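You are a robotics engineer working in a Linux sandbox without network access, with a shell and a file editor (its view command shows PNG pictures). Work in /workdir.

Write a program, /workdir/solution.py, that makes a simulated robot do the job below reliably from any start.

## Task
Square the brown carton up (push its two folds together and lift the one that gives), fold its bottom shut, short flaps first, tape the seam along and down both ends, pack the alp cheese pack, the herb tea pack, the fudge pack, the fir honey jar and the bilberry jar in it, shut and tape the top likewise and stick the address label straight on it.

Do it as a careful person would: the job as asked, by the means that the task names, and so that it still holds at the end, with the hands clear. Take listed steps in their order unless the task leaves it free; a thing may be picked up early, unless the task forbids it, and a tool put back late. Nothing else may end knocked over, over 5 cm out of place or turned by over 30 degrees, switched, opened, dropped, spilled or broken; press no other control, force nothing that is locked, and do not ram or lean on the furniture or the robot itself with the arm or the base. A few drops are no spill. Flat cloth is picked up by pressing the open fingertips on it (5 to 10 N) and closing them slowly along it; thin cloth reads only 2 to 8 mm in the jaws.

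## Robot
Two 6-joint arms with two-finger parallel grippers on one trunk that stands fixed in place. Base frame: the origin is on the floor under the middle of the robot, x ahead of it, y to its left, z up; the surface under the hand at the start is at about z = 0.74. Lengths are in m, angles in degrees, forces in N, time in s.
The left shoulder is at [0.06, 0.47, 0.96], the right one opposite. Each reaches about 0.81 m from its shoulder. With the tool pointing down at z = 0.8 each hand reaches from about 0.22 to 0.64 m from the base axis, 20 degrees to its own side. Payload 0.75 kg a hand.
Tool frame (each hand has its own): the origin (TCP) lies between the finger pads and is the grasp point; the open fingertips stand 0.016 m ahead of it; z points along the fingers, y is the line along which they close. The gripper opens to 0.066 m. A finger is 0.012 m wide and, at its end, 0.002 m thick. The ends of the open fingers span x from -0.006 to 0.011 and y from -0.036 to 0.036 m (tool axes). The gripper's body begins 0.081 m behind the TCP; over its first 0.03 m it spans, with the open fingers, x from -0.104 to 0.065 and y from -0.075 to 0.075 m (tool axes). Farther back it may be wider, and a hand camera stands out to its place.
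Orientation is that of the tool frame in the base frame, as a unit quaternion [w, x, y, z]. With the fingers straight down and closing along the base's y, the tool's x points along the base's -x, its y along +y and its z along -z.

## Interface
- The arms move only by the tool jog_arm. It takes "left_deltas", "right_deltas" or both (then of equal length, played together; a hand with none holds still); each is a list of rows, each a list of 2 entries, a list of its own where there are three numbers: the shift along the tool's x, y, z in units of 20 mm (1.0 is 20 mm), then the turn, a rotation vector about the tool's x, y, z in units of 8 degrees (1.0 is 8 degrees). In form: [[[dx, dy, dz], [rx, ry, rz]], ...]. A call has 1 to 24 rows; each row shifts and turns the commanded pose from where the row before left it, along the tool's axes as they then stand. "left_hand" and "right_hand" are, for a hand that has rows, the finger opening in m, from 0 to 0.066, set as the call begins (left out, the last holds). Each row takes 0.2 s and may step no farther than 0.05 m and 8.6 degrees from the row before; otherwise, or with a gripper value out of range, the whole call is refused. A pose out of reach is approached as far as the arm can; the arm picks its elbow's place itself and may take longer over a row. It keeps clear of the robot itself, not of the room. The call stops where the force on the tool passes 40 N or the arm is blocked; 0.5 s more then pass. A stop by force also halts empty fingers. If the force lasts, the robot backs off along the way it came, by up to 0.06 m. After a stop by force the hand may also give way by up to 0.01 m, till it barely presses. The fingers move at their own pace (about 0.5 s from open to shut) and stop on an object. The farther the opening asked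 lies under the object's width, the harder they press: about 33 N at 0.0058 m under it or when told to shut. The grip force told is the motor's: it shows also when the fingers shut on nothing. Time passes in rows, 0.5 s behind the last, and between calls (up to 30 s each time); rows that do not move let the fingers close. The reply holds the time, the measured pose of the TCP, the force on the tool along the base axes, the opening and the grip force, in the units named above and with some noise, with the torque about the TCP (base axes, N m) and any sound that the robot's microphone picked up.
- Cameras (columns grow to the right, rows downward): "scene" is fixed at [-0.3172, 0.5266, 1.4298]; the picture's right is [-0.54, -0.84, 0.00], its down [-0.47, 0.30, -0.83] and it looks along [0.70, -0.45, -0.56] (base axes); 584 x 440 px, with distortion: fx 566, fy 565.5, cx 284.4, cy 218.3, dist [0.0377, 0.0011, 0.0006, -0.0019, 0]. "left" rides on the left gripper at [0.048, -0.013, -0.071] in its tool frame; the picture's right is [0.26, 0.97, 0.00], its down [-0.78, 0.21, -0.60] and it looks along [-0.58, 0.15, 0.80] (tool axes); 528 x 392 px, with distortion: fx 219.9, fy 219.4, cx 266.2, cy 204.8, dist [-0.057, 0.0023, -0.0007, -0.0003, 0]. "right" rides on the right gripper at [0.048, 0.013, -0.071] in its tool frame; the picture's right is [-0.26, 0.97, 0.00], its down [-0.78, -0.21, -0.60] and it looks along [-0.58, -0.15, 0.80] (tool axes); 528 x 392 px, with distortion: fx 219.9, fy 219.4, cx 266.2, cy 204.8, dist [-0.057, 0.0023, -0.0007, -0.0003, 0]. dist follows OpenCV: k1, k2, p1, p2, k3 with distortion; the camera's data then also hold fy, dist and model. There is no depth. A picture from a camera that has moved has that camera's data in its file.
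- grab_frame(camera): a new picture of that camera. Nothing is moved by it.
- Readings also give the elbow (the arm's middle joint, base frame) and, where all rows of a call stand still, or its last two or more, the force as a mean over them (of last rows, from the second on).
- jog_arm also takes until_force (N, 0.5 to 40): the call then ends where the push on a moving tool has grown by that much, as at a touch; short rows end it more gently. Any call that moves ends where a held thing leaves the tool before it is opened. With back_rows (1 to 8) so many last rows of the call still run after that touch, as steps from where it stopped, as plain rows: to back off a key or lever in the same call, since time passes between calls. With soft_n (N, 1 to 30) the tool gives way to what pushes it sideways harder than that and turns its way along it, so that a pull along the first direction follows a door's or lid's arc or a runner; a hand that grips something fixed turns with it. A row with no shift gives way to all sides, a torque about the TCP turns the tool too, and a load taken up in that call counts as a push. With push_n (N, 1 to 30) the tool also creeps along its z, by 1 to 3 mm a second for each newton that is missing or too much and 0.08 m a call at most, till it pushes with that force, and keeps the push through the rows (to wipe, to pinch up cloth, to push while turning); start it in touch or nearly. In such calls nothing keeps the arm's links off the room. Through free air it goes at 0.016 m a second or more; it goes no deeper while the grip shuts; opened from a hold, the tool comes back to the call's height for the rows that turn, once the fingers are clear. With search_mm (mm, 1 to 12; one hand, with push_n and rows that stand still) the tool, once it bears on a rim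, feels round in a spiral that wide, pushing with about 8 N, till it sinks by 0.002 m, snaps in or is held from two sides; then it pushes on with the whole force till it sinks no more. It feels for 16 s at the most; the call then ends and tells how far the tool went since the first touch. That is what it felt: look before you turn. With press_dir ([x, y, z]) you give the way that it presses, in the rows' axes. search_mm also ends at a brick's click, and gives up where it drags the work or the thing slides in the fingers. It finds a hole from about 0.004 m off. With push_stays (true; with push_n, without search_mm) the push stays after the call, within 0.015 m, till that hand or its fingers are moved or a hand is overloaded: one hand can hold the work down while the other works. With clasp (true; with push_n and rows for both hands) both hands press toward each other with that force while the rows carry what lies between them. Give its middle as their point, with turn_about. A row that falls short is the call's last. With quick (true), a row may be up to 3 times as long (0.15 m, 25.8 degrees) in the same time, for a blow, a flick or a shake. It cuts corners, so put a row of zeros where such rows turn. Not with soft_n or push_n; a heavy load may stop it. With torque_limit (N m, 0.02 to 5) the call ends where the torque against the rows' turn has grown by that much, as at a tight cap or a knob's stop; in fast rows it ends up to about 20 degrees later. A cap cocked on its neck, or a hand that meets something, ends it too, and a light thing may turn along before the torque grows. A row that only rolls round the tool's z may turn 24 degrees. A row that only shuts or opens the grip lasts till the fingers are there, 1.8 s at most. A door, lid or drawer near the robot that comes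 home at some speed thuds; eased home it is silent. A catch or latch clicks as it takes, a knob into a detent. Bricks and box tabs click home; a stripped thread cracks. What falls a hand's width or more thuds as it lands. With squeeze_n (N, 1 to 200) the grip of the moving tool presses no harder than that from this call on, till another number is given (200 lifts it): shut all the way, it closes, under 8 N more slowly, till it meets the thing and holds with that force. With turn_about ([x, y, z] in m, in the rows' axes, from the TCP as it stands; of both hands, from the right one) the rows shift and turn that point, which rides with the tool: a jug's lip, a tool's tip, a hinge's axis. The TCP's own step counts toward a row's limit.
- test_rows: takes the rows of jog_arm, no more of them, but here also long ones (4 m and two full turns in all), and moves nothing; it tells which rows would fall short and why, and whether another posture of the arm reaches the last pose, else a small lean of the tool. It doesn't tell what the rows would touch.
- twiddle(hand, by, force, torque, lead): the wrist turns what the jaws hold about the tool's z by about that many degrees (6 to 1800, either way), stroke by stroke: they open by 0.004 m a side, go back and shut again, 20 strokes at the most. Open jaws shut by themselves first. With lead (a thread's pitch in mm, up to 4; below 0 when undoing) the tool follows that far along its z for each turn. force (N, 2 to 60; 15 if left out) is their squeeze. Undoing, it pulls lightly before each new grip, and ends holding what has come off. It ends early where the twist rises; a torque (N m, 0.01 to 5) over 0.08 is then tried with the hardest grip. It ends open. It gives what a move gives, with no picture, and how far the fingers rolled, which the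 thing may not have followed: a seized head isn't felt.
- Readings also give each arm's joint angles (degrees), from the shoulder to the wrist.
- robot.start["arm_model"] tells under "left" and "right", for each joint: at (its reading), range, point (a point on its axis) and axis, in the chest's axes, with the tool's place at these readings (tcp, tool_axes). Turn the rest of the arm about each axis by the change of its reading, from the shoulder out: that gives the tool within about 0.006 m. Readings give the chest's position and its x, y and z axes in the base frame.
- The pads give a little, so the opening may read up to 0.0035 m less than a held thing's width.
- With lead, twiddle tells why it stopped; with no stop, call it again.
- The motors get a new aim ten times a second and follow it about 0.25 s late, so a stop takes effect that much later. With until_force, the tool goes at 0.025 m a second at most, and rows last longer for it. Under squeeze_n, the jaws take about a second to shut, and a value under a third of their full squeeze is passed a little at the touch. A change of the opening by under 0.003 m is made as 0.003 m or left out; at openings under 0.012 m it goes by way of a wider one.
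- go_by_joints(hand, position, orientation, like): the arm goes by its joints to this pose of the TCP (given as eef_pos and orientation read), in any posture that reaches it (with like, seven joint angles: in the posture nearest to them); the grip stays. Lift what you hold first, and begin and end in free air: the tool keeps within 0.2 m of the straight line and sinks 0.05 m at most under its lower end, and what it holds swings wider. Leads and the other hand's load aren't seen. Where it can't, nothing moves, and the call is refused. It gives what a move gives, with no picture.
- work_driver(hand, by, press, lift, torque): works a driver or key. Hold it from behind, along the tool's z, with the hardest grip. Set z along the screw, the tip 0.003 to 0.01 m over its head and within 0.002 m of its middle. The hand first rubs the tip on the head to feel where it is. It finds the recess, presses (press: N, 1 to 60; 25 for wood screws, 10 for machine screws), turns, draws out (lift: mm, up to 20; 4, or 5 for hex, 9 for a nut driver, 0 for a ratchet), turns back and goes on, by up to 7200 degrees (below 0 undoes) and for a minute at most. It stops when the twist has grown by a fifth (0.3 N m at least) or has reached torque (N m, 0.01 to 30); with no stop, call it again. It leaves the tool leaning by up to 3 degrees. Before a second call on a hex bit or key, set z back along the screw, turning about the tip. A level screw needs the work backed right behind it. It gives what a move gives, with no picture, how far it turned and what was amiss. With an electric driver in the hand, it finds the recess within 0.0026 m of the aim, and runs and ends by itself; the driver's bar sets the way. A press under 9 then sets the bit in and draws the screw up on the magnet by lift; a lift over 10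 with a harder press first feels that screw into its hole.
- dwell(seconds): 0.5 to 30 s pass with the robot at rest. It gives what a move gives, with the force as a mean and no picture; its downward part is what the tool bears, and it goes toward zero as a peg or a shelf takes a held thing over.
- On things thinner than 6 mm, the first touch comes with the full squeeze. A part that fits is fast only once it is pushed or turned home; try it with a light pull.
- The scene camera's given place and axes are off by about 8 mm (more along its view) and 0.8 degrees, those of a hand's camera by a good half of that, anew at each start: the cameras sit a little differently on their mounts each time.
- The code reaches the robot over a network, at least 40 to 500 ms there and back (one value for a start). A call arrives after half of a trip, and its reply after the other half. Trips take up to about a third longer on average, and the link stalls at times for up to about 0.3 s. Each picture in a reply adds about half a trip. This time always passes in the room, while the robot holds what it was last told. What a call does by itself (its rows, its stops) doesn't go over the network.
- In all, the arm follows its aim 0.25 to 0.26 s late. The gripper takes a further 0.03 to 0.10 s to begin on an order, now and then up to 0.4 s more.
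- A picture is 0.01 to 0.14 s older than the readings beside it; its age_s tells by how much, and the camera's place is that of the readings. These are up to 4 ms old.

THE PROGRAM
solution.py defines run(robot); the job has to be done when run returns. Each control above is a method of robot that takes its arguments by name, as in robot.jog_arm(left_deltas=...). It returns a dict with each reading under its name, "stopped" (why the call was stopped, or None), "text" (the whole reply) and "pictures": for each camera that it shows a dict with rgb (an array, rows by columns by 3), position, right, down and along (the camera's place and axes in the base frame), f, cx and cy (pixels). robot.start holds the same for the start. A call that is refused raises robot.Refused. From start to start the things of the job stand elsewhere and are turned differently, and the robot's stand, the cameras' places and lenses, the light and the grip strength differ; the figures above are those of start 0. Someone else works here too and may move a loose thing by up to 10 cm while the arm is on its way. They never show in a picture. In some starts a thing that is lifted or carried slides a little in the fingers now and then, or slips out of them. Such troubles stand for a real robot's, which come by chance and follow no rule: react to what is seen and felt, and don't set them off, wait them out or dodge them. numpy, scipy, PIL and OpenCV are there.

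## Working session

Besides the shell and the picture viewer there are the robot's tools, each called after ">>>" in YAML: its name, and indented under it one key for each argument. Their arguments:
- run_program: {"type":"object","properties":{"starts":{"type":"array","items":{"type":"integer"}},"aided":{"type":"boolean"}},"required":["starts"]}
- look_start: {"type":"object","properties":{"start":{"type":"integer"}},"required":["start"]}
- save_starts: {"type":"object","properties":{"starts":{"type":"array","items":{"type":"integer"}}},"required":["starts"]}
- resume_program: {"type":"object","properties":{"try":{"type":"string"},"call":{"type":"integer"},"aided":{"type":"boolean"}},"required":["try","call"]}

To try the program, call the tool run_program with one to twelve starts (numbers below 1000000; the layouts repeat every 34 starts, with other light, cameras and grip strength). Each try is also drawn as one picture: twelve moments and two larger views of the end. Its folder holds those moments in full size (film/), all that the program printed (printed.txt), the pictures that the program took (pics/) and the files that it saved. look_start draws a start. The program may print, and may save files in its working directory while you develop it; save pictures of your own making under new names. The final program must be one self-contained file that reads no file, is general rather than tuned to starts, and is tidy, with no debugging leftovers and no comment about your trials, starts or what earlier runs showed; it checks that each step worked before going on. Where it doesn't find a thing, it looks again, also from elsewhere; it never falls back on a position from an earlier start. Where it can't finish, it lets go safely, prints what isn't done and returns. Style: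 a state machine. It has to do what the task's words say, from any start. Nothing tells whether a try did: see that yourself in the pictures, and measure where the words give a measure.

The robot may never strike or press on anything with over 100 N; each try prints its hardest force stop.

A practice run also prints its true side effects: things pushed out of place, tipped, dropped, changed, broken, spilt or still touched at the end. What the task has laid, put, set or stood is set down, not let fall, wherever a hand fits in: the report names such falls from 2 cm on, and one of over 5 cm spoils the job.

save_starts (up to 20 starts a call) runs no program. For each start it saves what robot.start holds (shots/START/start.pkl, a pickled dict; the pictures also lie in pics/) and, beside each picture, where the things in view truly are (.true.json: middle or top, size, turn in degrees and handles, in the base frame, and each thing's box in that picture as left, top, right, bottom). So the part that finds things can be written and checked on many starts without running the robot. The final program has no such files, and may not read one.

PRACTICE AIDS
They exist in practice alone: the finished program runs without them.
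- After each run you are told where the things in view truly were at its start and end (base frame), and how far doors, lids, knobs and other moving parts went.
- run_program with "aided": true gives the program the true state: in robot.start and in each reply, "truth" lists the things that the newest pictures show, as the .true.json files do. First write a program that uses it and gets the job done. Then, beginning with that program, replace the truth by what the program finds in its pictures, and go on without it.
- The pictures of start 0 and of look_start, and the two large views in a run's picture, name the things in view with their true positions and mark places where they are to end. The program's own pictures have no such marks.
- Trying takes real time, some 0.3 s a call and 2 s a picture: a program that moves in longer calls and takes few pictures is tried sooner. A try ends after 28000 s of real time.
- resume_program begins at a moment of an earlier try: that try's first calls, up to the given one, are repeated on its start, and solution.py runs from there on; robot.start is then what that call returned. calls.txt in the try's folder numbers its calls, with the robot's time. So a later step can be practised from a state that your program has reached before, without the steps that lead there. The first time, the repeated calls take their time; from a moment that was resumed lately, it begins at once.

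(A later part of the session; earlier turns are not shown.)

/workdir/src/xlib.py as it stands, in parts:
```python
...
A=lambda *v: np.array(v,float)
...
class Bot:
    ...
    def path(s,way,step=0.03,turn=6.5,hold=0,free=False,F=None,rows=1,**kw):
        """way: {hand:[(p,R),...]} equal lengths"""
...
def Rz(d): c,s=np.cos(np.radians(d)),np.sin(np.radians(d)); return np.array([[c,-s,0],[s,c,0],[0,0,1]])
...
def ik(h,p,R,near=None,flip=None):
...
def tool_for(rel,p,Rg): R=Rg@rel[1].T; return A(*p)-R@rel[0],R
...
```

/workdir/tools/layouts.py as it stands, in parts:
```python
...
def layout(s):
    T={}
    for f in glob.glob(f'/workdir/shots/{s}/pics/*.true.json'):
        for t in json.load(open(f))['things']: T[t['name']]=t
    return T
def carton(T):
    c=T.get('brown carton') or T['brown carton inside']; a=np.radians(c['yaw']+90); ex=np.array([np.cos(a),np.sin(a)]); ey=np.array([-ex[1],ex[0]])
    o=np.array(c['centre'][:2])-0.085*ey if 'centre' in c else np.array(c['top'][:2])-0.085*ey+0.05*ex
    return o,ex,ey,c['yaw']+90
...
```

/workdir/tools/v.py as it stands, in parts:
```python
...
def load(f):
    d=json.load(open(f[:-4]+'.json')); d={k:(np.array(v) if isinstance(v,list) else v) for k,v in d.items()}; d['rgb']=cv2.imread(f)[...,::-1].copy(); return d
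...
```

```bash
cd /workdir && ls && ls runs | tail -5 && cat src/xlib.py
```

```text
exp
pics
runs
shots
solution.py
src
start0
tmp
tools
016_start1
017_start1
018_start1
019_start1
020_start1
import numpy as np, time, pickle, cv2, json
from scipy.spatial.transform import Rotation as Rot
np.set_printoptions(precision=4, suppress=True, linewidth=200)
A=lambda *v: np.array(v,float)
def unit(v): v=np.asarray(v,float); return v/np.linalg.norm(v)
def rot(axis,deg): return Rot.from_rotvec(unit(axis)*np.radians(deg)).as_matrix()
X,Y,Z=np.eye(3)
def frame(z,y):
    z=unit(z); y=np.asarray(y,float); y=unit(y-z*(y@z)); return np.column_stack([np.cross(y,z),y,z])
def frame_x(z,x):
    z=unit(z); x=np.asarray(x,float); x=unit(x-z*(x@z)); return np.column_stack([x,np.cross(z,x),z])
def quatR(q): return Rot.from_quat([q[1],q[2],q[3],q[0]]).as_matrix()
def Rquat(R): q=Rot.from_matrix(R).as_quat(); return [float(q[3]),float(q[0]),float(q[1]),float(q[2])]
DOWN=frame(-Z,Y)
FRIC=A(0.1,0.95,0.48,0.15,0.15,0.1)
KJ=A(160,170,150,70,45,6)
class Bot:
    def __init__(s,robot,dq=None):
        s.robot=robot; s.r=robot.start; s.n=0; s.log=[]; s.truth={}; s.T0=time.time()
        s.dq=dq or {'left':np.zeros(6),'right':np.zeros(6)}
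        s.qc={}; s.qt={}; s.dir={}; s.f={h:np.zeros(3) for h in SIDE}; s.at={h:A(0,0,0.016) for h in SIDE}
        s.take(robot.start)
        if 'left_eef_pos' in s.r:
            for h in('left','right'): s.sync(h)
    def resume(s,run,n):
        L=[e for e in pickle.load(open(f'/workdir/runs/{run}/log.pkl','rb')) if e['n']<=n]
        for e in L:
            if 'qc' in e:
                s.qc,s.qt,s.dir=dict(e['qc']),dict(e['qt']),dict(e['dir']); last=e; s.f=dict(e.get('f',s.f))
            for t in (e.get('truth') or e['read'].get('truth') or []): s.truth[t['name']]=t
        s.n=n; s.log=[last]
        if 'left_eef_pos' not in s.r: s.r=last['read']
        if last['read']['stopped']:
            for h in('left','right'): s.sync(h)
        return s
    def take(s,r):
        if 'left_eef_pos' in r: s.r=r
        for t in r.get('truth',[]): s.truth[t['name']]=t
        return r
    def qm(s,h): return ik(h,A(*s.r[h+'_eef_pos']),quatR(s.r[h+'_orientation']),q6(s.r,h))[0]
    def pose(s,h): return fk(h,s.qm(h)+s.dq[h])
    def aim(s,h): return fk(h,s.qt[h])
    def sync(s,h): s.qc[h]=s.qm(h); s.qt[h]=s.qc[h]+s.dq[h]; s.dir[h]=np.zeros(6); s.f[h]=np.zeros(3)
    def force(s,h): return A(*s.r.get(h+'_mean force',s.r[h+'_contact_force']))
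    def show(s,tag='',hands=('left','right')):
        o=f"[{s.n}] {tag}"
        for h in hands:
            p,R=s.pose(h); pc,Rc=s.aim(h)
            o+=f" |{h[0]} p={p.round(3)} e={((p-pc)*1000).round(0)} {np.degrees(Rot.from_matrix(R@Rc.T).as_rotvec()).round(0)} F={s.force(h).round(0)} g={s.r[h+'_finger_gap']}"
        if s.r['stopped']: o+=' STOP'
        for k in s.r:
            if 'sound' in k or 'hear' in k: o+=f' {k}:{s.r[k]}'
        print(' '.join(o.split()).replace('[ ','[').replace('. ',' ').replace('.]',']'))
    def parts(s):
        cur={t['name']:t for t in s.last_truth()}
        print('   ',' '.join(f"{n[13:].replace(' flap','').replace(' bottom','B').replace(' top','T').replace(' wall','W')}={t['now']:.0f}" for n,t in sorted(cur.items()) if 'now' in t), *[cur['brown carton'][k] for k in('centre','yaw','tilt')] if 'brown carton' in cur else '')
    def last_truth(s): return s.r.get('truth',[])
    def pic(s,*cams):
        out=[]
        for c in cams:
            r=s.take(s.robot.grab_frame(camera=c)); s.n+=1
            out.append(r['pictures'][c])
            if 'truth' in r: s.r['truth']=r['truth']
            s.log.append(dict(n=s.n,cam=c,pic=r['pictures'][c],truth=r.get('truth'),read={k:v for k,v in s.r.items() if k not in('pictures','truth')}))
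        return out[0] if len(out)==1 else out
    def save(s): pickle.dump(s.log,open('log.pkl','wb')); print(' '*6000)
    def path(s,way,step=0.03,turn=6.5,hold=0,free=False,F=None,rows=1,**kw):
        """way: {hand:[(p,R),...]} equal lengths"""
        hs=list(way); seq={h:[] for h in hs}; cur={h:s.aim(h) for h in hs}
        for k in range(len(way[hs[0]])):
            n=rows
            for h in hs:
                p,R=way[h][k]; p0,R0=cur[h]
                n=max(n,int(np.ceil(np.linalg.norm(p-p0)/step-1e-6)),int(np.ceil(np.degrees(Rot.from_matrix(R@R0.T).magnitude())/turn-1e-6)))
            for h in hs:
                p,R=way[h][k]; p0,R0=cur[h]; w=Rot.from_matrix(R@R0.T).as_rotvec()
                seq[h]+=[(p0+(p-p0)*i/n,Rot.from_rotvec(w*i/n).as_matrix()@R0) for i in range(1,n+1)]
                cur[h]=(p,R)
        Q={}
        for h in hs:
            q=s.qt[h]; Q[h]=[]
            for i,(p,R) in enumerate(seq[h]+[cur[h]]*hold):
                q,m=ik(h,p,R,q); Q[h].append(q)
                if m<0: s.save(); raise RuntimeError(f'unreachable {h} row {i}/{len(seq[h])} {p} q={q} m={m}')
        return s.play(Q,free,F=F,ramp=len(Q[hs[0]])-hold,**kw)
    def play(s,Q,free=False,F=None,ramp=1,**kw):
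        hs=list(Q); N=len(Q[hs[0]]); f0=dict(s.f); f1={**s.f,**{h:A(*v) for h,v in (F or {}).items()}}
        for a in range(0,N,24):
            args=dict(kw)
            for h in hs:
                rows=[]; p0,R0=fk(h,s.qc[h])
                for i,q in enumerate(Q[h][a:a+24],a+1):
                    s.f[h]=f0[h]+(f1[h]-f0[h])*min(1,i/ramp); give=np.degrees(jac(h,q).T@np.r_[s.f[h],np.cross(fk(h,q)[1]@s.at[h],s.f[h])]/KJ)
                    s.dir[h]=np.clip(s.dir[h]+np.clip((q-s.qt[h])/0.15,-1,1),-1,1); s.qt[h]=q
                    s.qc[h]=q-s.dq[h]+FRIC*s.dir[h]+give; p,R=fk(h,s.qc[h])
                    rows.append([(R0.T@(p-p0)/0.02).tolist(),(np.degrees(Rot.from_matrix(R0.T@R).as_rotvec())/8).tolist()]); p0,R0=p,R
                args[h+'_deltas']=rows
            s.take(s.robot.jog_arm(**args)); s.n+=1
            s.log.append(dict(n=s.n,qc=dict(s.qc),qt=dict(s.qt),dir=dict(s.dir),f=dict(s.f),read={k:v for k,v in s.r.items() if k not in('pictures',)}))
            if s.r['stopped']:
                print('stopped:',s.r['stopped'][:120])
                for h in hs: s.sync(h)
                return False
        if free:
            for h in hs: s.qc[h]=s.qc[h]+0.7*(s.qm(h)+s.dq[h]-s.qt[h])
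        return True
    def jgo(s,goal,hold=1,**kw):
        """joint-space move; goal {hand:q}"""
        n=1
        while True:
            Q={h:[s.qt[h]+(goal[h]-s.qt[h])*i/n for i in range(n+1)] for h in goal}; ok=True
            for h in goal:
                F=[fk(h,q) for q in Q[h]]
                for (p0,R0),(p1,R1) in zip(F,F[1:]): ok&=np.linalg.norm(p1-p0)<0.032 and np.degrees(Rot.from_matrix(R0.T@R1).magnitude())<6.8
                ok&=np.abs(goal[h]-s.qt[h]).max()/n<12
            if ok: break
            n+=1
        return s.play({h:Q[h][1:]+[goal[h]]*hold for h in goal},True,**kw)
    def go(s,h,p,R=None,gap=None,**kw):
        if gap is not None: kw[h+'_hand']=gap
        return s.path({h:[(A(*p),s.aim(h)[1] if R is None else R)]},**kw)
    def by(s,h,d,**kw): return s.go(h,s.aim(h)[0]+A(*d),**kw)
    def grip(s,h,gap,**kw): return s.go(h,s.aim(h)[0],gap=gap,hold=3,**kw)
    def tipat(s,h): p,R=s.pose(h); return p+0.016*R[:,2]
    def stay(s,**kw): return s.both(s.aim('left'),s.aim('right'),**kw)
    def now(s,n): return s.truth['brown carton '+n]['now']
    def both(s,l,r,**kw): return s.path({'left':[l],'right':[r]},**kw)
def tip(p,R): return A(*p)-0.016*R[:,2],R
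DQ1={'left':A(-1.4,-0.4,0.5,3.6,-0.1,-1.7),'right':A(-0.9,0.7,-0.6,2.3,0.4,0.4)}
CAM={'left':(A(0.048,-0.013,-0.071),A(0.26,0.97,0),A(-0.78,0.21,-0.60),A(-0.58,0.15,0.80)),
     'right':(A(0.048,0.013,-0.071),A(-0.26,0.97,0),A(-0.78,-0.21,-0.60),A(-0.58,-0.15,0.80))}
def look_pose(h,eye,target,up):
    """tool pose so that the camera at eye looks at target, with the picture's up along `up`"""
    a=unit(A(*target)-A(*eye)); d=-A(*up); d=unit(d-a*(d@a)); r=np.cross(d,a)
    c,cr,cd,ca=CAM[h]; M=Rot.from_matrix(np.column_stack([unit(cr),unit(cd),unit(ca)])).as_matrix()
    R=np.column_stack([r,d,a])@M.T
    return A(*eye)-R@c,R
SIDE={'left':-1.0,'right':1.0}
L1,L2,L3,BEND=0.30594,0.3,0.2,11.31
LIM=np.array([[-175,175],[-104,70],[2,178],[-175,175],[-105,126],[-175,175]],float)
def shoulder(h): return A(0.06,-0.47*SIDE[h],0.96)
def Rz(d): c,s=np.cos(np.radians(d)),np.sin(np.radians(d)); return np.array([[c,-s,0],[s,c,0],[0,0,1]])
def Ry(d): c,s=np.cos(np.radians(d)),np.sin(np.radians(d)); return np.array([[c,0,s],[0,1,0],[-s,0,c]])
def Rx(d): c,s=np.cos(np.radians(d)),np.sin(np.radians(d)); return np.array([[1,0,0],[0,c,-s],[0,s,c]])
def fk(h,q,full=False):
    s=SIDE[h]; R1=Rz(s*q[0]); e=shoulder(h)+R1@Ry(q[1]+BEND)[:,2]*L1; R3=R1@Ry(q[1]+q[2]); w=e+R3[:,2]*L2
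    R=R3@Rz(s*q[3])@Ry(q[4])@Rz(s*q[5])
    return (w+R[:,2]*L3,R,e,w) if full else (w+R[:,2]*L3,R)
def wrap(a): return (a+180)%360-180
def ik(h,p,R,near=None,flip=None):
    s=SIDE[h]; d=p-L3*R[:,2]-shoulder(h); D=np.linalg.norm(d)
    c=np.clip((D*D-L1*L1-L2*L2)/(2*L1*L2),-1,1); el=np.degrees(np.arccos(c))
    az=np.degrees(np.arctan2(d[1],d[0])); lean=np.degrees(np.arctan2(np.hypot(d[0],d[1]),d[2]))
    a=np.degrees(np.arctan2(L2*np.sin(np.radians(el)),L1+L2*c))
    q2=lean-a-BEND; q3=el+BEND
    M=(Rz(az)@Ry(q2+q3)).T@R
    b=np.degrees(np.arccos(np.clip(M[2,2],-1,1))); a4=np.degrees(np.arctan2(M[1,2],M[0,2])); a6=np.degrees(np.arctan2(M[2,1],-M[2,0]))
    S=[A(s*az,q2,q3,s*a4,b,s*a6),A(s*az,q2,q3,s*wrap(a4+180),-b,s*wrap(a6+180))]
    if near is not None:
        S=[near+wrap(q-near) for q in S]; q=min(S,key=lambda q:np.abs(q-near).sum())
    else: q=S[flip or 0]
    m=min((q-LIM[:,0]).min(),(LIM[:,1]-q).min(),(0.603-D)*1000)
    return q,m
def q6(r,h): q=r[h+'_joint angles']; return A(q[0],q[1],*q[3:])
def q7(q): return [float(v) for v in (q[0],q[1],0,*q[2:])]
def jac(h,q):
    s=SIDE[h]; p,R,e,w=fk(h,q,True); R1=Rz(s*q[0]); R3=R1@Ry(q[1]+q[2])
    ax=[s*Z,R1[:,1],R1[:,1],s*R3[:,2],(R3@Rz(s*q[3]))[:,1],s*R[:,2]]; pt=[shoulder(h),shoulder(h),e,w,w,w]
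    return np.array([np.r_[np.cross(a,p-o),a] for a,o in zip(ax,pt)]).T
def gun_true(b,h='right'):
    t=[t for t in b.last_truth() if t['name']=='red tape gun']
    if not t: return None
    t=t[0]; c=A(*t['centre']); v=c-A(*t['handles'][0]); y=b.pose(h)[1][:,1]*b.gsign
    R=Rot.align_vectors([unit(v),y],[unit((0.094,0.0163,0)),Y],weights=[10,1])[0].as_matrix()
    return c-R@A(-0.141,0.051,0),R
def gun_rel(b,h='right'):
    g=gun_true(b,h)
    if g is None: return None
    p,R=b.pose(h); return R.T@(g[0]-p),R.T@g[1]
def gun_show(b,h='right'):
    g=gun_true(b,h)
    if g: r=gun_rel(b,h); print('    roller',g[0].round(3),'nose',g[1][:,0].round(2),'axis',g[1][:,2].round(2),'in tool',r[0].round(3),'beta',np.degrees(np.arctan2(r[1][2,0],-r[1][0,0]*b.gsign)).round(0))
def tool_for(rel,p,Rg): R=Rg@rel[1].T; return A(*p)-R@rel[0],R
def lean(T,az,roll=0):
    """tool leaning by T toward azimuth az (where the wrist is), closing axis in the leaning plane"""
    return Rz(az+90)@Rx(T)@Rz(roll)@DOWN
def box_true(b):
    """centre and axes (w: bottom to top, u: to the left wall, v: front to back wall)"""
    T={t['name'][13:]:t for t in b.last_truth() if t['name'].startswith('brown carton')}
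    P={'':(0,0,-.08675),'back wall':(0,0,.08675),'left wall':(0,.12175,0),'right wall':(0,-.12175,0)}
    V={'back bottom flap':(-.056,0,.08675),'front bottom flap':(-.056,0,-.08675),'back top flap':(.056,0,.08675),'front top flap':(.056,0,-.08675),
       'left bottom flap':(-.052,.12175,0),'right bottom flap':(-.052,-.12175,0),'left top flap':(.052,.12175,0),'right top flap':(.052,-.12175,0),'back wall':(0,-.12,.085),'left wall':(0,.12,.085)}
    a=[(P[k],T[k]['centre']) for k in P if k in T]+[(V[k],T[k]['pivot']) for k in V if k in T]
    m=np.array([x[0] for x in a]); w=np.array([x[1] for x in a])
    R=Rot.align_vectors(w-w.mean(0),m-m.mean(0))[0].as_matrix()
    return w.mean(0)-R@m.mean(0),R
def box_show(b):
    c,R=box_true(b); print('    box',c.round(3),'w',R[:,0].round(2),'u',R[:,1].round(2),' '.join(f"{t['name'][13:].replace(' flap','').replace(' bottom','B').replace(' top','T').replace(' wall','W')}={t['now']:.0f}" for t in sorted(b.last_truth(),key=lambda t:t['name']) if 'now' in t and abs(t['now'])>0.9))
```

```bash
cd /workdir && cat exp/e8.py && cat exp/e9d.py && cat tools/last.sh tools/mk.sh tools/dry.py
```

```text
def lean(T,az,roll=0):
    """tool leaning by T toward azimuth az (where the wrist is), closing axis in the leaning plane"""
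    return Rz(az+90)@Rx(T)@Rz(roll)@DOWN
def run(robot):
    b=Bot(robot,DQ1)
    xl,xr=0.415,0.378
    RL=Rx(-22)@DOWN; RR=lean(26,-105)
    b.both(tip((xl,0.213,0.79),RL),tip((xr,-0.213,0.79),RR),left_hand=0.0,right_hand=0.0,hold=1,free=True)
    b.both(tip((xl,0.213,0.737),RL),tip((xr,-0.213,0.737),RR),hold=2,step=0.01); zl,zr=b.tipat('left')[2],b.tipat('right')[2]; b.show('table'); print(zl,zr)
    dz=0.0065
    b.both(tip((xl,0.213,zl),RL),tip((xr,-0.213,zr+dz),RR),hold=2,step=0.003)
    b.both(tip((xl,0.207,zl),RL),tip((xr,-0.207,zr+dz),RR),hold=2,rows=4,F={'left':(0,-7,-3),'right':(0,7,0)}); b.show('in'); b.pic('scene')
    print('heights',(b.tipat('left')[2]-zl).round(4),(b.tipat('right')[2]-zr).round(4))
    b.go('right',*tip((xr,-0.206,zr+dz+0.025),RR),hold=1,step=0.006)
    for f in(11,14,17,20,23,26,29):
        b.stay(rows=2,hold=2,F={'left':(0,-f,-3),'right':(0,f,0)}); print(f,b.force('left'),b.force('right'),b.now('left wall'))
        if b.now('left wall')>3: break
    def at(th,y0,x,dx):
        t=np.radians(th)
        L=tip((x,y0+0.002,zl),Rx(-np.interp(th,[30,70],[22,42]))@DOWN)
        R=tip((x+dx,y0-0.24-0.17*np.cos(t)-0.002*np.cos(t/2),0.7435+0.17*np.sin(t)+0.002*np.sin(t/2)),lean(np.interp(th,[30,90],[26,45]),np.interp(th,[30,90],[-105,-120])))
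        return L,R
    for th,y0,x,f in[(15,0.205,xl,10),(30,0.205,xl,7),(45,0.18,0.41,6),(60,0.15,0.40,5),(72,0.12,0.39,5),(84,0.11,0.39,5)]:
        a=np.radians(th*0.41)
        b.both(*at(th,y0,x,xr-xl),step=0.012,hold=1,F={'left':(0,-f,-2),'right':(0,f*np.cos(a),-f*np.sin(a))}); b.show(th); b.parts()
    b.stay(rows=3,F={'left':(0,0,0),'right':(0,2,-7)}); b.show('down'); b.pic('scene'); b.parts()
    b.path({'left':[tip((0.39,0.2,0.87),b.aim('left')[1]),(A(0.3,0.3,1.0),Rx(-42)@DOWN)]}); b.pic('left'); b.parts()
    for th in(100,115,130,140,150):
        b.go('right',*at(th,0.11,0.39,xr-xl)[1],step=0.012,hold=1,F={'right':(0,np.interp(th,[90,130],[2,0]),-6)}); b.show(th,['right']); b.parts()
    b.pic('left','scene')
    for th in(135,120,105,90):
        b.go('right',*at(th,0.11,0.39,xr-xl)[1],step=0.012,hold=1,F={'right':(0,0,-2 if th>110 else 0)}); b.show(th,['right']); b.parts()
    b.by('right',(0,-0.04,0.04),step=0.008,hold=3); b.pic('left','scene'); b.parts()
    b.stay(hold=20); b.parts()
    b.save()
def run(robot):
    b=Bot(robot,DQ1).resume('016_start1',32); b.pic('left','right','scene'); c,B=box_true(b); box_show(b)
    S={'left':1,'right':-1}
    def front(t): print('   ',t,'front',b.truth['brown carton']['centre'],b.truth['brown carton']['tilt'],b.now('back wall'),b.force('left').round(0),b.force('right').round(0),b.r['left_finger_gap'],b.r['right_finger_gap'])
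    def hand(h,out,up):
        s=S[h]; R=B@Rx(-30*s)@DOWN
        return tip(c+up*Z+B@(A(0,0,0.07)+s*Y*(0.1235+out))-s*0.033*R[:,1],R)
    both=lambda out,up=0,**kw: b.both(hand('left',out,up),hand('right',out,up),**kw)
    f=lambda n:{h:-S[h]*n*B[:,1] for h in S}
    b.jgo({h:ik(h,*hand(h,0.03,0.06),b.qt[h])[0] for h in S},left_hand=0.066,right_hand=0.066)
    both(0.015,hold=1); both(0,rows=5,hold=2,F=f(3)); front('edge'); b.pic('right')
    both(0,0.015,step=0.01); front('up'); b.stay(hold=10); front('wait'); b.pic('scene')
    both(0,0,step=0.005); both(0.02,rows=4,F=f(0)); both(0.04,0.08); b.pic('scene','left','right'); front('end')
    c,B=box_true(b); box_show(b)
    def hand(back,up,T,dx=0):
        R=B@Ry(T)@frame(X,Z); p=c+B@A(-0.118+dx,-0.0,0.0868)
        return p-back*R[:,2]+up*Z,R
    R=hand(0,0,8)[1]
    b.jgo({'right':ik('right',*hand(0.07,0.06,8),b.qt['right'])[0]},right_hand=0.04)
    b.go('right',*hand(0.07,0,8),hold=1); b.go('right',*hand(0,0,8),step=0.015,hold=1); b.show(); b.pic('right')
    b.grip('right',0); front('pinch')
    for up,T,dx in((0.02,12,0.01),(0.05,22,0.03),(0.09,40,0.06),(0.13,50,0.07),(0.16,55,0.07)):
        b.go('right',*hand(0,up,T,dx),step=0.012,hold=2); front(up); box_show(b)
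    b.pic('left','right','scene')
    b.save()
#!/bin/bash
# usage: last.sh [cols scale pattern]  prints log of newest run; montage of pics
cd /workdir; d=$(ls -dt runs/* | head -1); echo $d; grep -v '^\s*$' $d/printed.txt | cut -c1-260
if [ -n "$1" ]; then python3 tools/montage.py $1 $2 tmp/m.png $(ls $d/pics/*${3}*.png | grep -v '/000_' | tail -${4:-40}); fi
#!/bin/bash
cd /workdir; cat src/xlib.py "$@" > solution.py
"""dry run of solution.py against a perfect kinematic robot, with readings from a logged run"""
import sys,pickle,runpy,numpy as np,os
from scipy.spatial.transform import Rotation as Rot
run,n=sys.argv[1],int(sys.argv[2])
os.chdir('/workdir/tmp'); G=runpy.run_path('/workdir/solution.py')
L=[e for e in pickle.load(open(f'/workdir/runs/{run}/log.pkl','rb')) if e['n']<=n]
truth={}
for e in L:
    for t in (e.get('truth') or e['read'].get('truth') or []): truth[t['name']]=t
class R:
    def __init__(s):
        s.start=dict(L[-1]['read']); s.start['truth']=list(truth.values()); s.r=dict(s.start); s.rows=0; s.calls=0
    def jog_arm(s,**k):
        r=dict(s.r); r['stopped']=None; s.calls+=1
        for h in('left','right'):
            p=np.array(r[h+'_eef_pos']); M=G['quatR'](r[h+'_orientation']); q=G['q6'](r,h)
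            for d,w in k.get(h+'_deltas',[]):
                assert np.linalg.norm(d)*.02<=0.05 and np.linalg.norm(w)*8<=8.6,(d,w)
                p=p+M@np.array(d)*.02; M=M@Rot.from_rotvec(np.radians(np.array(w)*8)).as_matrix(); q=G['ik'](h,p,M,q)[0]
            r[h+'_eef_pos']=p; r[h+'_orientation']=G['Rquat'](M); r[h+'_joint angles']=G['q7'](q)
        s.rows+=len(k.get('left_deltas') or k.get('right_deltas')); s.r=r; return r
    def grab_frame(s,camera): return {'pictures':{camera:None}}
B=G['Bot']; 
if len(sys.argv)>3:
    rel=(np.array([-0.108,-0.034,0.181]),np.column_stack([[-0.5,0,0.866],[0,1,0],np.cross([-0.5,0,0.866],[0,1,0])]))
    G['run'].__globals__['gun_rel']=lambda b,h='right':rel
B.show=B.parts=B.save=lambda *a,**k:None; G['run'].__globals__['gun_show']=lambda *a:None
r=R(); G['run'](r); print('dry ok: calls',r.calls,'secs',r.rows*.2+r.calls*.8)
```

View /workdir/tmp/m.png

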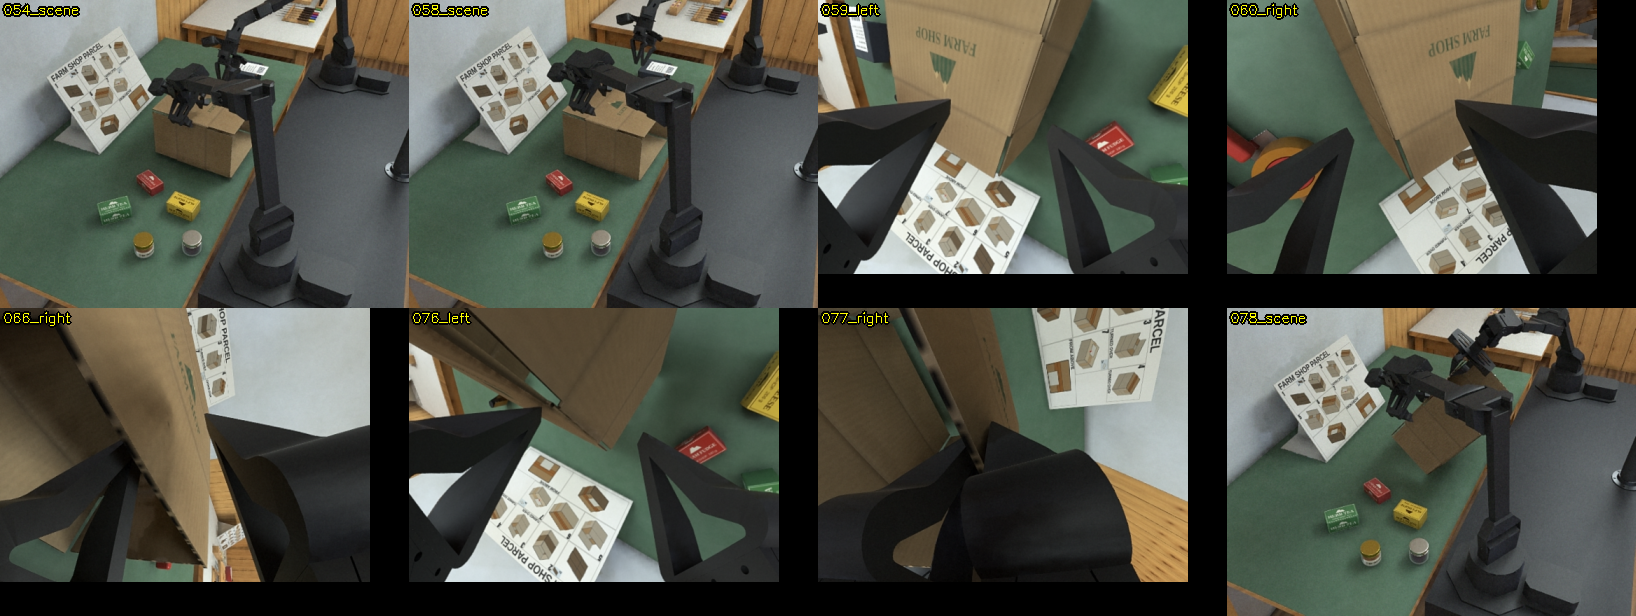

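View /workdir/start0/pics/000_scene.png

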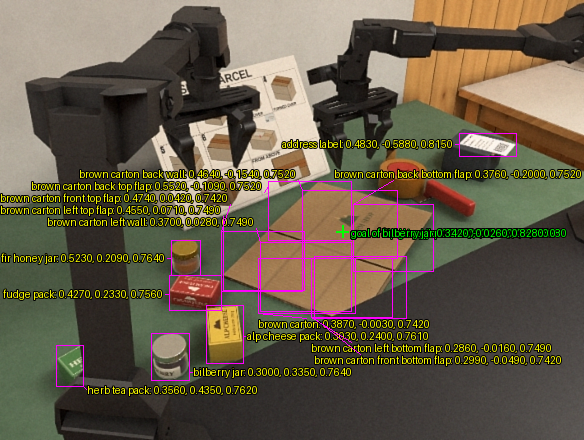

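```bash
cd /workdir && python3 - <<'E'
import json,glob
for f in sorted(glob.glob('shots/1/pics/*scene*.true.json'))[:1]:
    d=json.load(open(f))
    for t in (d if isinstance(d,list) else d.get('things',d)): print({k:v for k,v in t.items() if k!='box'})
E
cat exp/e6.py; cat tools/layouts.py; ls tmp tools exp
```

```text
{'name': 'brown carton', 'centre': [0.418, 0.085, 0.742], 'size': [0.24, 0.111, 0.004], 'yaw': -90.0, 'tilt': 0, 'foot_top_z': [0.74, 0.743]}
{'name': 'alp cheese pack', 'centre': [0.353, 0.302, 0.761], 'size': [0.085, 0.052, 0.042], 'yaw': 19.0, 'tilt': 0, 'foot_top_z': [0.74, 0.782]}
{'name': 'brown carton inside', 'top': [0.368, 0.085, 0.828], 'size': [0.228, 0.158], 'yaw': -90.0}
{'name': 'herb tea pack', 'centre': [0.52, 0.42, 0.762], 'size': [0.09, 0.05, 0.045], 'yaw': -135.0, 'tilt': 0, 'foot_top_z': [0.74, 0.785]}
{'name': 'fudge pack', 'centre': [0.486, 0.273, 0.756], 'size': [0.08, 0.048, 0.032], 'yaw': 155.0, 'tilt': 0, 'foot_top_z': [0.74, 0.772]}
{'name': 'fir honey jar', 'centre': [0.382, 0.494, 0.764], 'size': [0.052, 0.052, 0.049], 'yaw': -117.0, 'tilt': 0, 'foot_top_z': [0.74, 0.789]}
{'name': 'bilberry jar', 'centre': [0.268, 0.436, 0.764], 'size': [0.052, 0.052, 0.049], 'yaw': 41.0, 'tilt': 0, 'foot_top_z': [0.74, 0.789]}
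{'name': 'address label', 'centre': [0.393, -0.45, 0.815], 'size': [0.076, 0.114, 0.0], 'yaw': -90.0, 'tilt': 0, 'foot_top_z': [0.814, 0.816]}
{'name': 'brown carton back bottom flap', 'centre': [0.319, -0.085, 0.752], 'handles': [[0.284, -0.124, 0.752]], 'moves': 'turns', 'axis': [0.0, -1.0, 0.0], 'pivot': [0.362, -0.085, 0.752], 'now': 0.0, 'shut_open': [90.0, 0.0]}
{'name': 'brown carton back wall', 'centre': [0.418, -0.085, 0.752], 'moves': 'turns', 'axis': [-1.0, 0.0, 0.0], 'pivot': [0.418, -0.205, 0.75], 'now': 178.0, 'shut_open': [90.0, 0.0]}
{'name': 'brown carton front bottom flap', 'centre': [0.319, 0.085, 0.742], 'handles': [[0.284, 0.124, 0.742]], 'moves': 'turns', 'axis': [0.0, 1.0, 0.0], 'pivot': [0.362, 0.085, 0.742], 'now': 0.0, 'shut_open': [90.0, 0.0]}
{'name': 'brown carton left bottom flap', 'centre': [0.323, 0.12, 0.749], 'handles': [[0.288, 0.093, 0.75]], 'moves': 'turns', 'axis': [0.0, -1.0, 0.03], 'pivot': [0.366, 0.12, 0.749], 'now': 0.0, 'shut_open': [90.0, 0.0]}
{'name': 'brown carton left wall', 'centre': [0.418, 0.12, 0.749], 'moves': 'turns', 'axis': [-1.0, 0.0, 0.0], 'pivot': [0.418, 0.035, 0.75], 'now': 2.0, 'shut_open': [90.0, 0.0]}
{'name': 'brown carton back top flap', 'centre': [0.517, -0.085, 0.752], 'handles': [[0.552, -0.085, 0.752]], 'moves': 'turns', 'axis': [0.0, 1.0, 0.0], 'pivot': [0.474, -0.085, 0.752], 'now': 0.0, 'shut_open': [90.0, 0.0]}
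{'name': 'brown carton front top flap', 'centre': [0.517, 0.085, 0.742], 'handles': [[0.552, 0.085, 0.742]], 'moves': 'turns', 'axis': [0.0, -1.0, 0.0], 'pivot': [0.474, 0.085, 0.742], 'now': 0.0, 'shut_open': [90.0, 0.0]}
{'name': 'brown carton left top flap', 'centre': [0.513, 0.12, 0.749], 'handles': [[0.548, 0.12, 0.749]], 'moves': 'turns', 'axis': [0.0, 1.0, -0.03], 'pivot': [0.47, 0.12, 0.749], 'now': 0.0, 'shut_open': [90.0, 0.0]}
def GR(lean,yaw=0): return Rz(yaw)@Rx(lean)@np.column_stack([-Z,Y,X])   # lean>0: handle toward -y (leading)
def run(robot):
    b=Bot(robot,DQ1).resume('011_start1',12); b.gsign=1
    b.pic('right','scene'); rel=gun_rel(b)
    RL=Rx(-30)@frame_x(-Z,Y)
    b.both(tip((0.40,0.14,0.80),RL),tool_for(rel,(0.39,-0.2,0.83),GR(15)),hold=2,free=True,step=0.02); b.pic('right'); gun_show(b); rel=gun_rel(b)
    b.go('left',*tip((0.40,0.14,0.746),RL),hold=1)
    def trial(lean,yaw,x,z,y0,d):
        G=GR(lean,yaw); x1,y1,_=A(x,y0,0)+Rz(yaw)@A(0,-d,0)
        b.go('right',*tool_for(rel,(x,y0,0.80),G),hold=1,step=0.02)
        b.go('right',*tool_for(rel,(x,y0,z),G),hold=4,step=0.008); b.show(lean,['right']); gun_show(b)
        b.go('right',*tool_for(rel,(x1,y1,z),G),hold=2,step=0.006); b.show(lean,['right']); gun_show(b)
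        b.go('right',*tool_for(rel,(x1,y1,0.80),G),hold=2,step=0.008); b.show(lean,['right']); b.pic('left')
    trial(15,0,0.40,0.750,-0.06,0.06)
    trial(45,0,0.40,0.757,-0.06,0.06)
    trial(15,0,0.40,0.757,-0.12,-0.06)
    b.path({'right':[tool_for(rel,(0.38,-0.2,0.83),GR(l,y)) for l,y in((10,0),(0,60),(-10,125))]},hold=1)
    trial(-20,125,0.38,0.757,-0.15,0.05)
    trial(-38,125,0.38,0.757,-0.15,0.05)
    b.save()
import json,glob,numpy as np
def layout(s):
    T={}
    for f in glob.glob(f'/workdir/shots/{s}/pics/*.true.json'):
        for t in json.load(open(f))['things']: T[t['name']]=t
    return T
def carton(T):
    c=T.get('brown carton') or T['brown carton inside']; a=np.radians(c['yaw']+90); ex=np.array([np.cos(a),np.sin(a)]); ey=np.array([-ex[1],ex[0]])
    o=np.array(c['centre'][:2])-0.085*ey if 'centre' in c else np.array(c['top'][:2])-0.085*ey+0.05*ex
    return o,ex,ey,c['yaw']+90
GOODS=['alp cheese pack','herb tea pack','fudge pack','fir honey jar','bilberry jar']
exp:
e1.py
e2.py
e3.py
e4.py
e5.py
e6.py
e7.py
e8.py
e9.py
e9b.py
e9c.py
e9d.py

tmp:
a.py
b.py
c.py
camerr.pkl
g.py
m.png

tools:
dry.py
last.sh
layouts.py
mk.sh
montage.py
v.py
```

```bash
cd /workdir && cat > tmp/reach.py <<'E'
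import sys; sys.path.insert(0,'src'); sys.path.insert(0,'tools')
from xlib import *
from layouts import *
rel=(A(-0.108,-0.034,0.181),np.column_stack([[-0.5,0,0.866],[0,1,0],np.cross([-0.5,0,0.866],[0,1,0])]))
def G(az,g):
    t=Rz(az)@X; up=np.cos(np.radians(g))*Z+np.sin(np.radians(g))*t; y=-(np.cos(np.radians(g))*t-np.sin(np.radians(g))*Z)
    return np.column_stack([-up,y,np.cross(-up,y)])
def margin(cx,cy,az,top,g0=0,g1=60):
    t=Rz(az)@X; c=A(cx,cy,top); q=None; ms=[]
    for s,z,g in[(-0.15,-0.045,g0),(-0.136,0,g0),(-0.124,0.0125,g0+5),(-0.06,0.0125,20),(0.05,0.0125,35),(0.124,0.0125,45),(0.136,0,g1),(0.136,-0.05,g1),(0.15,-0.06,20)]:
        q,m=ik('right',*tool_for(rel,c+s*t+z*Z,G(az,g)),q); ms.append(m)
    return ms
for top in(0.942,0.858):
  for cx in(0.33,0.36,0.40):
    print('top',top,'cx',cx)
    for cy in(-0.15,-0.1,-0.05,0,0.05):
        print('  cy',cy,' '.join(f"{az}:{min(margin(cx,cy,az,top)):.0f}" for az in range(130,260,10)))
T=layout(1); print(T['red tape gun'])
for s in range(34):
    T=layout(s); o,ex,ey,yaw=carton(T); g=T.get('red tape gun'); l=T.get('address label')
    print(s,o.round(2),round(yaw),g and (g['centre'][:2],g['yaw']),l and (l['centre'][:2],l['yaw']))
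E
python3 tmp/reach.py
```

```text
top 0.942 cx 0.33
  cy -0.15 130:-44 140:-40 150:-42 160:-46 170:-49 180:-51 190:-50 200:-53 210:-71 220:-85 230:-97 240:-105 250:-111
  cy -0.1 130:-88 140:-38 150:-34 160:-41 170:-45 180:-48 190:-55 200:-77 210:-96 220:-112 230:-126 240:-136 250:-143
  cy -0.05 130:-135 140:-79 150:-30 160:-34 170:-40 180:-54 190:-79 200:-103 210:-124 220:-142 230:-157 240:-169 250:-177
  cy 0 130:-183 140:-126 150:-64 160:-25 170:-53 180:-80 190:-107 200:-131 210:-154 220:-173 230:-190 240:-203 250:-213
  cy 0.05 130:-231 140:-173 150:-110 160:-52 170:-80 180:-109 190:-136 200:-162 210:-186 220:-207 230:-225 240:-239 250:-250
top 0.942 cx 0.36
  cy -0.15 130:-41 140:-36 150:-41 160:-46 170:-49 180:-49 190:-55 200:-75 210:-92 220:-106 230:-117 240:-124 250:-129
  cy -0.1 130:-85 140:-34 150:-34 160:-41 170:-45 180:-52 190:-76 200:-97 210:-116 220:-132 230:-145 240:-154 250:-160
  cy -0.05 130:-132 140:-73 150:-27 160:-34 170:-48 180:-75 190:-100 200:-123 210:-143 220:-161 230:-175 240:-186 250:-194
  cy 0 130:-180 140:-121 150:-57 160:-44 170:-72 180:-100 190:-126 200:-151 210:-173 220:-192 230:-208 240:-220 250:-229
  cy 0.05 130:-228 140:-168 150:-103 160:-70 170:-99 180:-128 190:-155 200:-181 210:-204 220:-224 230:-242 240:-255 250:-265
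top 0.942 cx 0.4
  cy -0.15 130:-36 140:-33 150:-40 160:-45 170:-47 180:-63 190:-85 200:-104 210:-121 220:-134 230:-144 240:-151 250:-154
  cy -0.1 130:-82 140:-30 150:-33 160:-40 170:-56 180:-82 190:-105 200:-126 210:-144 220:-160 230:-171 240:-180 250:-184
  cy -0.05 130:-130 140:-68 150:-22 160:-49 170:-76 180:-103 190:-128 200:-150 210:-170 220:-187 230:-201 240:-211 250:-217
  cy 0 130:-178 140:-116 150:-49 160:-71 170:-100 180:-127 190:-153 200:-177 210:-199 220:-217 230:-232 240:-243 250:-251
  cy 0.05 130:-226 140:-164 150:-96 160:-96 170:-125 180:-154 190:-181 200:-206 210:-229 220:-249 230:-265 240:-278 250:-287
top 0.858 cx 0.33
  cy -0.15 130:-54 140:-49 150:-53 160:-58 170:-63 180:-68 190:-71 200:-70 210:-95 220:-45 230:-57 240:-66 250:-71
  cy -0.1 130:-68 140:-47 150:-45 160:-52 170:-58 180:-63 190:-68 200:-69 210:-104 220:-73 230:-88 240:-98 250:-105
  cy -0.05 130:-117 140:-59 150:-39 160:-45 170:-52 180:-59 190:-64 200:-68 210:-111 220:-104 230:-120 240:-133 250:-141
  cy 0 130:-166 140:-107 150:-43 160:-35 170:-46 180:-53 190:-67 200:-93 210:-117 220:-138 230:-155 240:-169 250:-179
  cy 0.05 130:-215 140:-155 150:-90 160:-26 170:-39 180:-69 190:-98 200:-126 210:-151 220:-173 230:-191 240:-206 250:-218
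top 0.858 cx 0.36
  cy -0.15 130:-50 140:-46 150:-52 160:-58 170:-63 180:-68 190:-70 200:-115 210:-86 220:-66 230:-78 240:-86 250:-90
  cy -0.1 130:-64 140:-43 150:-45 160:-52 170:-58 180:-64 190:-68 200:-124 210:-95 220:-94 230:-108 240:-118 250:-124
  cy -0.05 130:-114 140:-53 150:-35 160:-45 170:-53 180:-59 190:-65 200:-131 210:-106 220:-124 230:-140 240:-151 250:-159
  cy 0 130:-163 140:-102 150:-36 160:-36 170:-46 180:-60 190:-88 200:-114 210:-137 220:-157 230:-173 240:-186 250:-195
  cy 0.05 130:-212 140:-150 150:-84 160:-29 170:-59 180:-89 190:-118 200:-145 210:-169 220:-191 230:-209 240:-223 250:-233
top 0.858 cx 0.4
  cy -0.15 130:-46 140:-44 150:-52 160:-58 170:-63 180:-67 190:-68 200:-102 210:-82 220:-96 230:-107 240:-114 250:-117
  cy -0.1 130:-62 140:-39 150:-44 160:-52 170:-58 180:-64 190:-68 200:-111 210:-107 220:-123 230:-135 240:-144 250:-149
  cy -0.05 130:-111 140:-48 150:-34 160:-45 170:-53 180:-63 190:-90 200:-119 210:-134 220:-152 230:-166 240:-177 250:-183
  cy 0 130:-160 140:-97 150:-28 160:-37 170:-60 180:-89 190:-116 200:-142 210:-164 220:-183 230:-199 240:-211 250:-218
  cy 0.05 130:-210 140:-146 150:-77 160:-56 170:-87 180:-117 190:-146 200:-172 210:-196 220:-216 230:-233 240:-246 250:-255Traceback (most recent call last):
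  File "/workdir/tmp/reach.py", line 18, in <module>
    T=layout(1); print(T['red tape gun'])
                       ~^^^^^^^^^^^^^^^^
KeyError: 'red tape gun'
```

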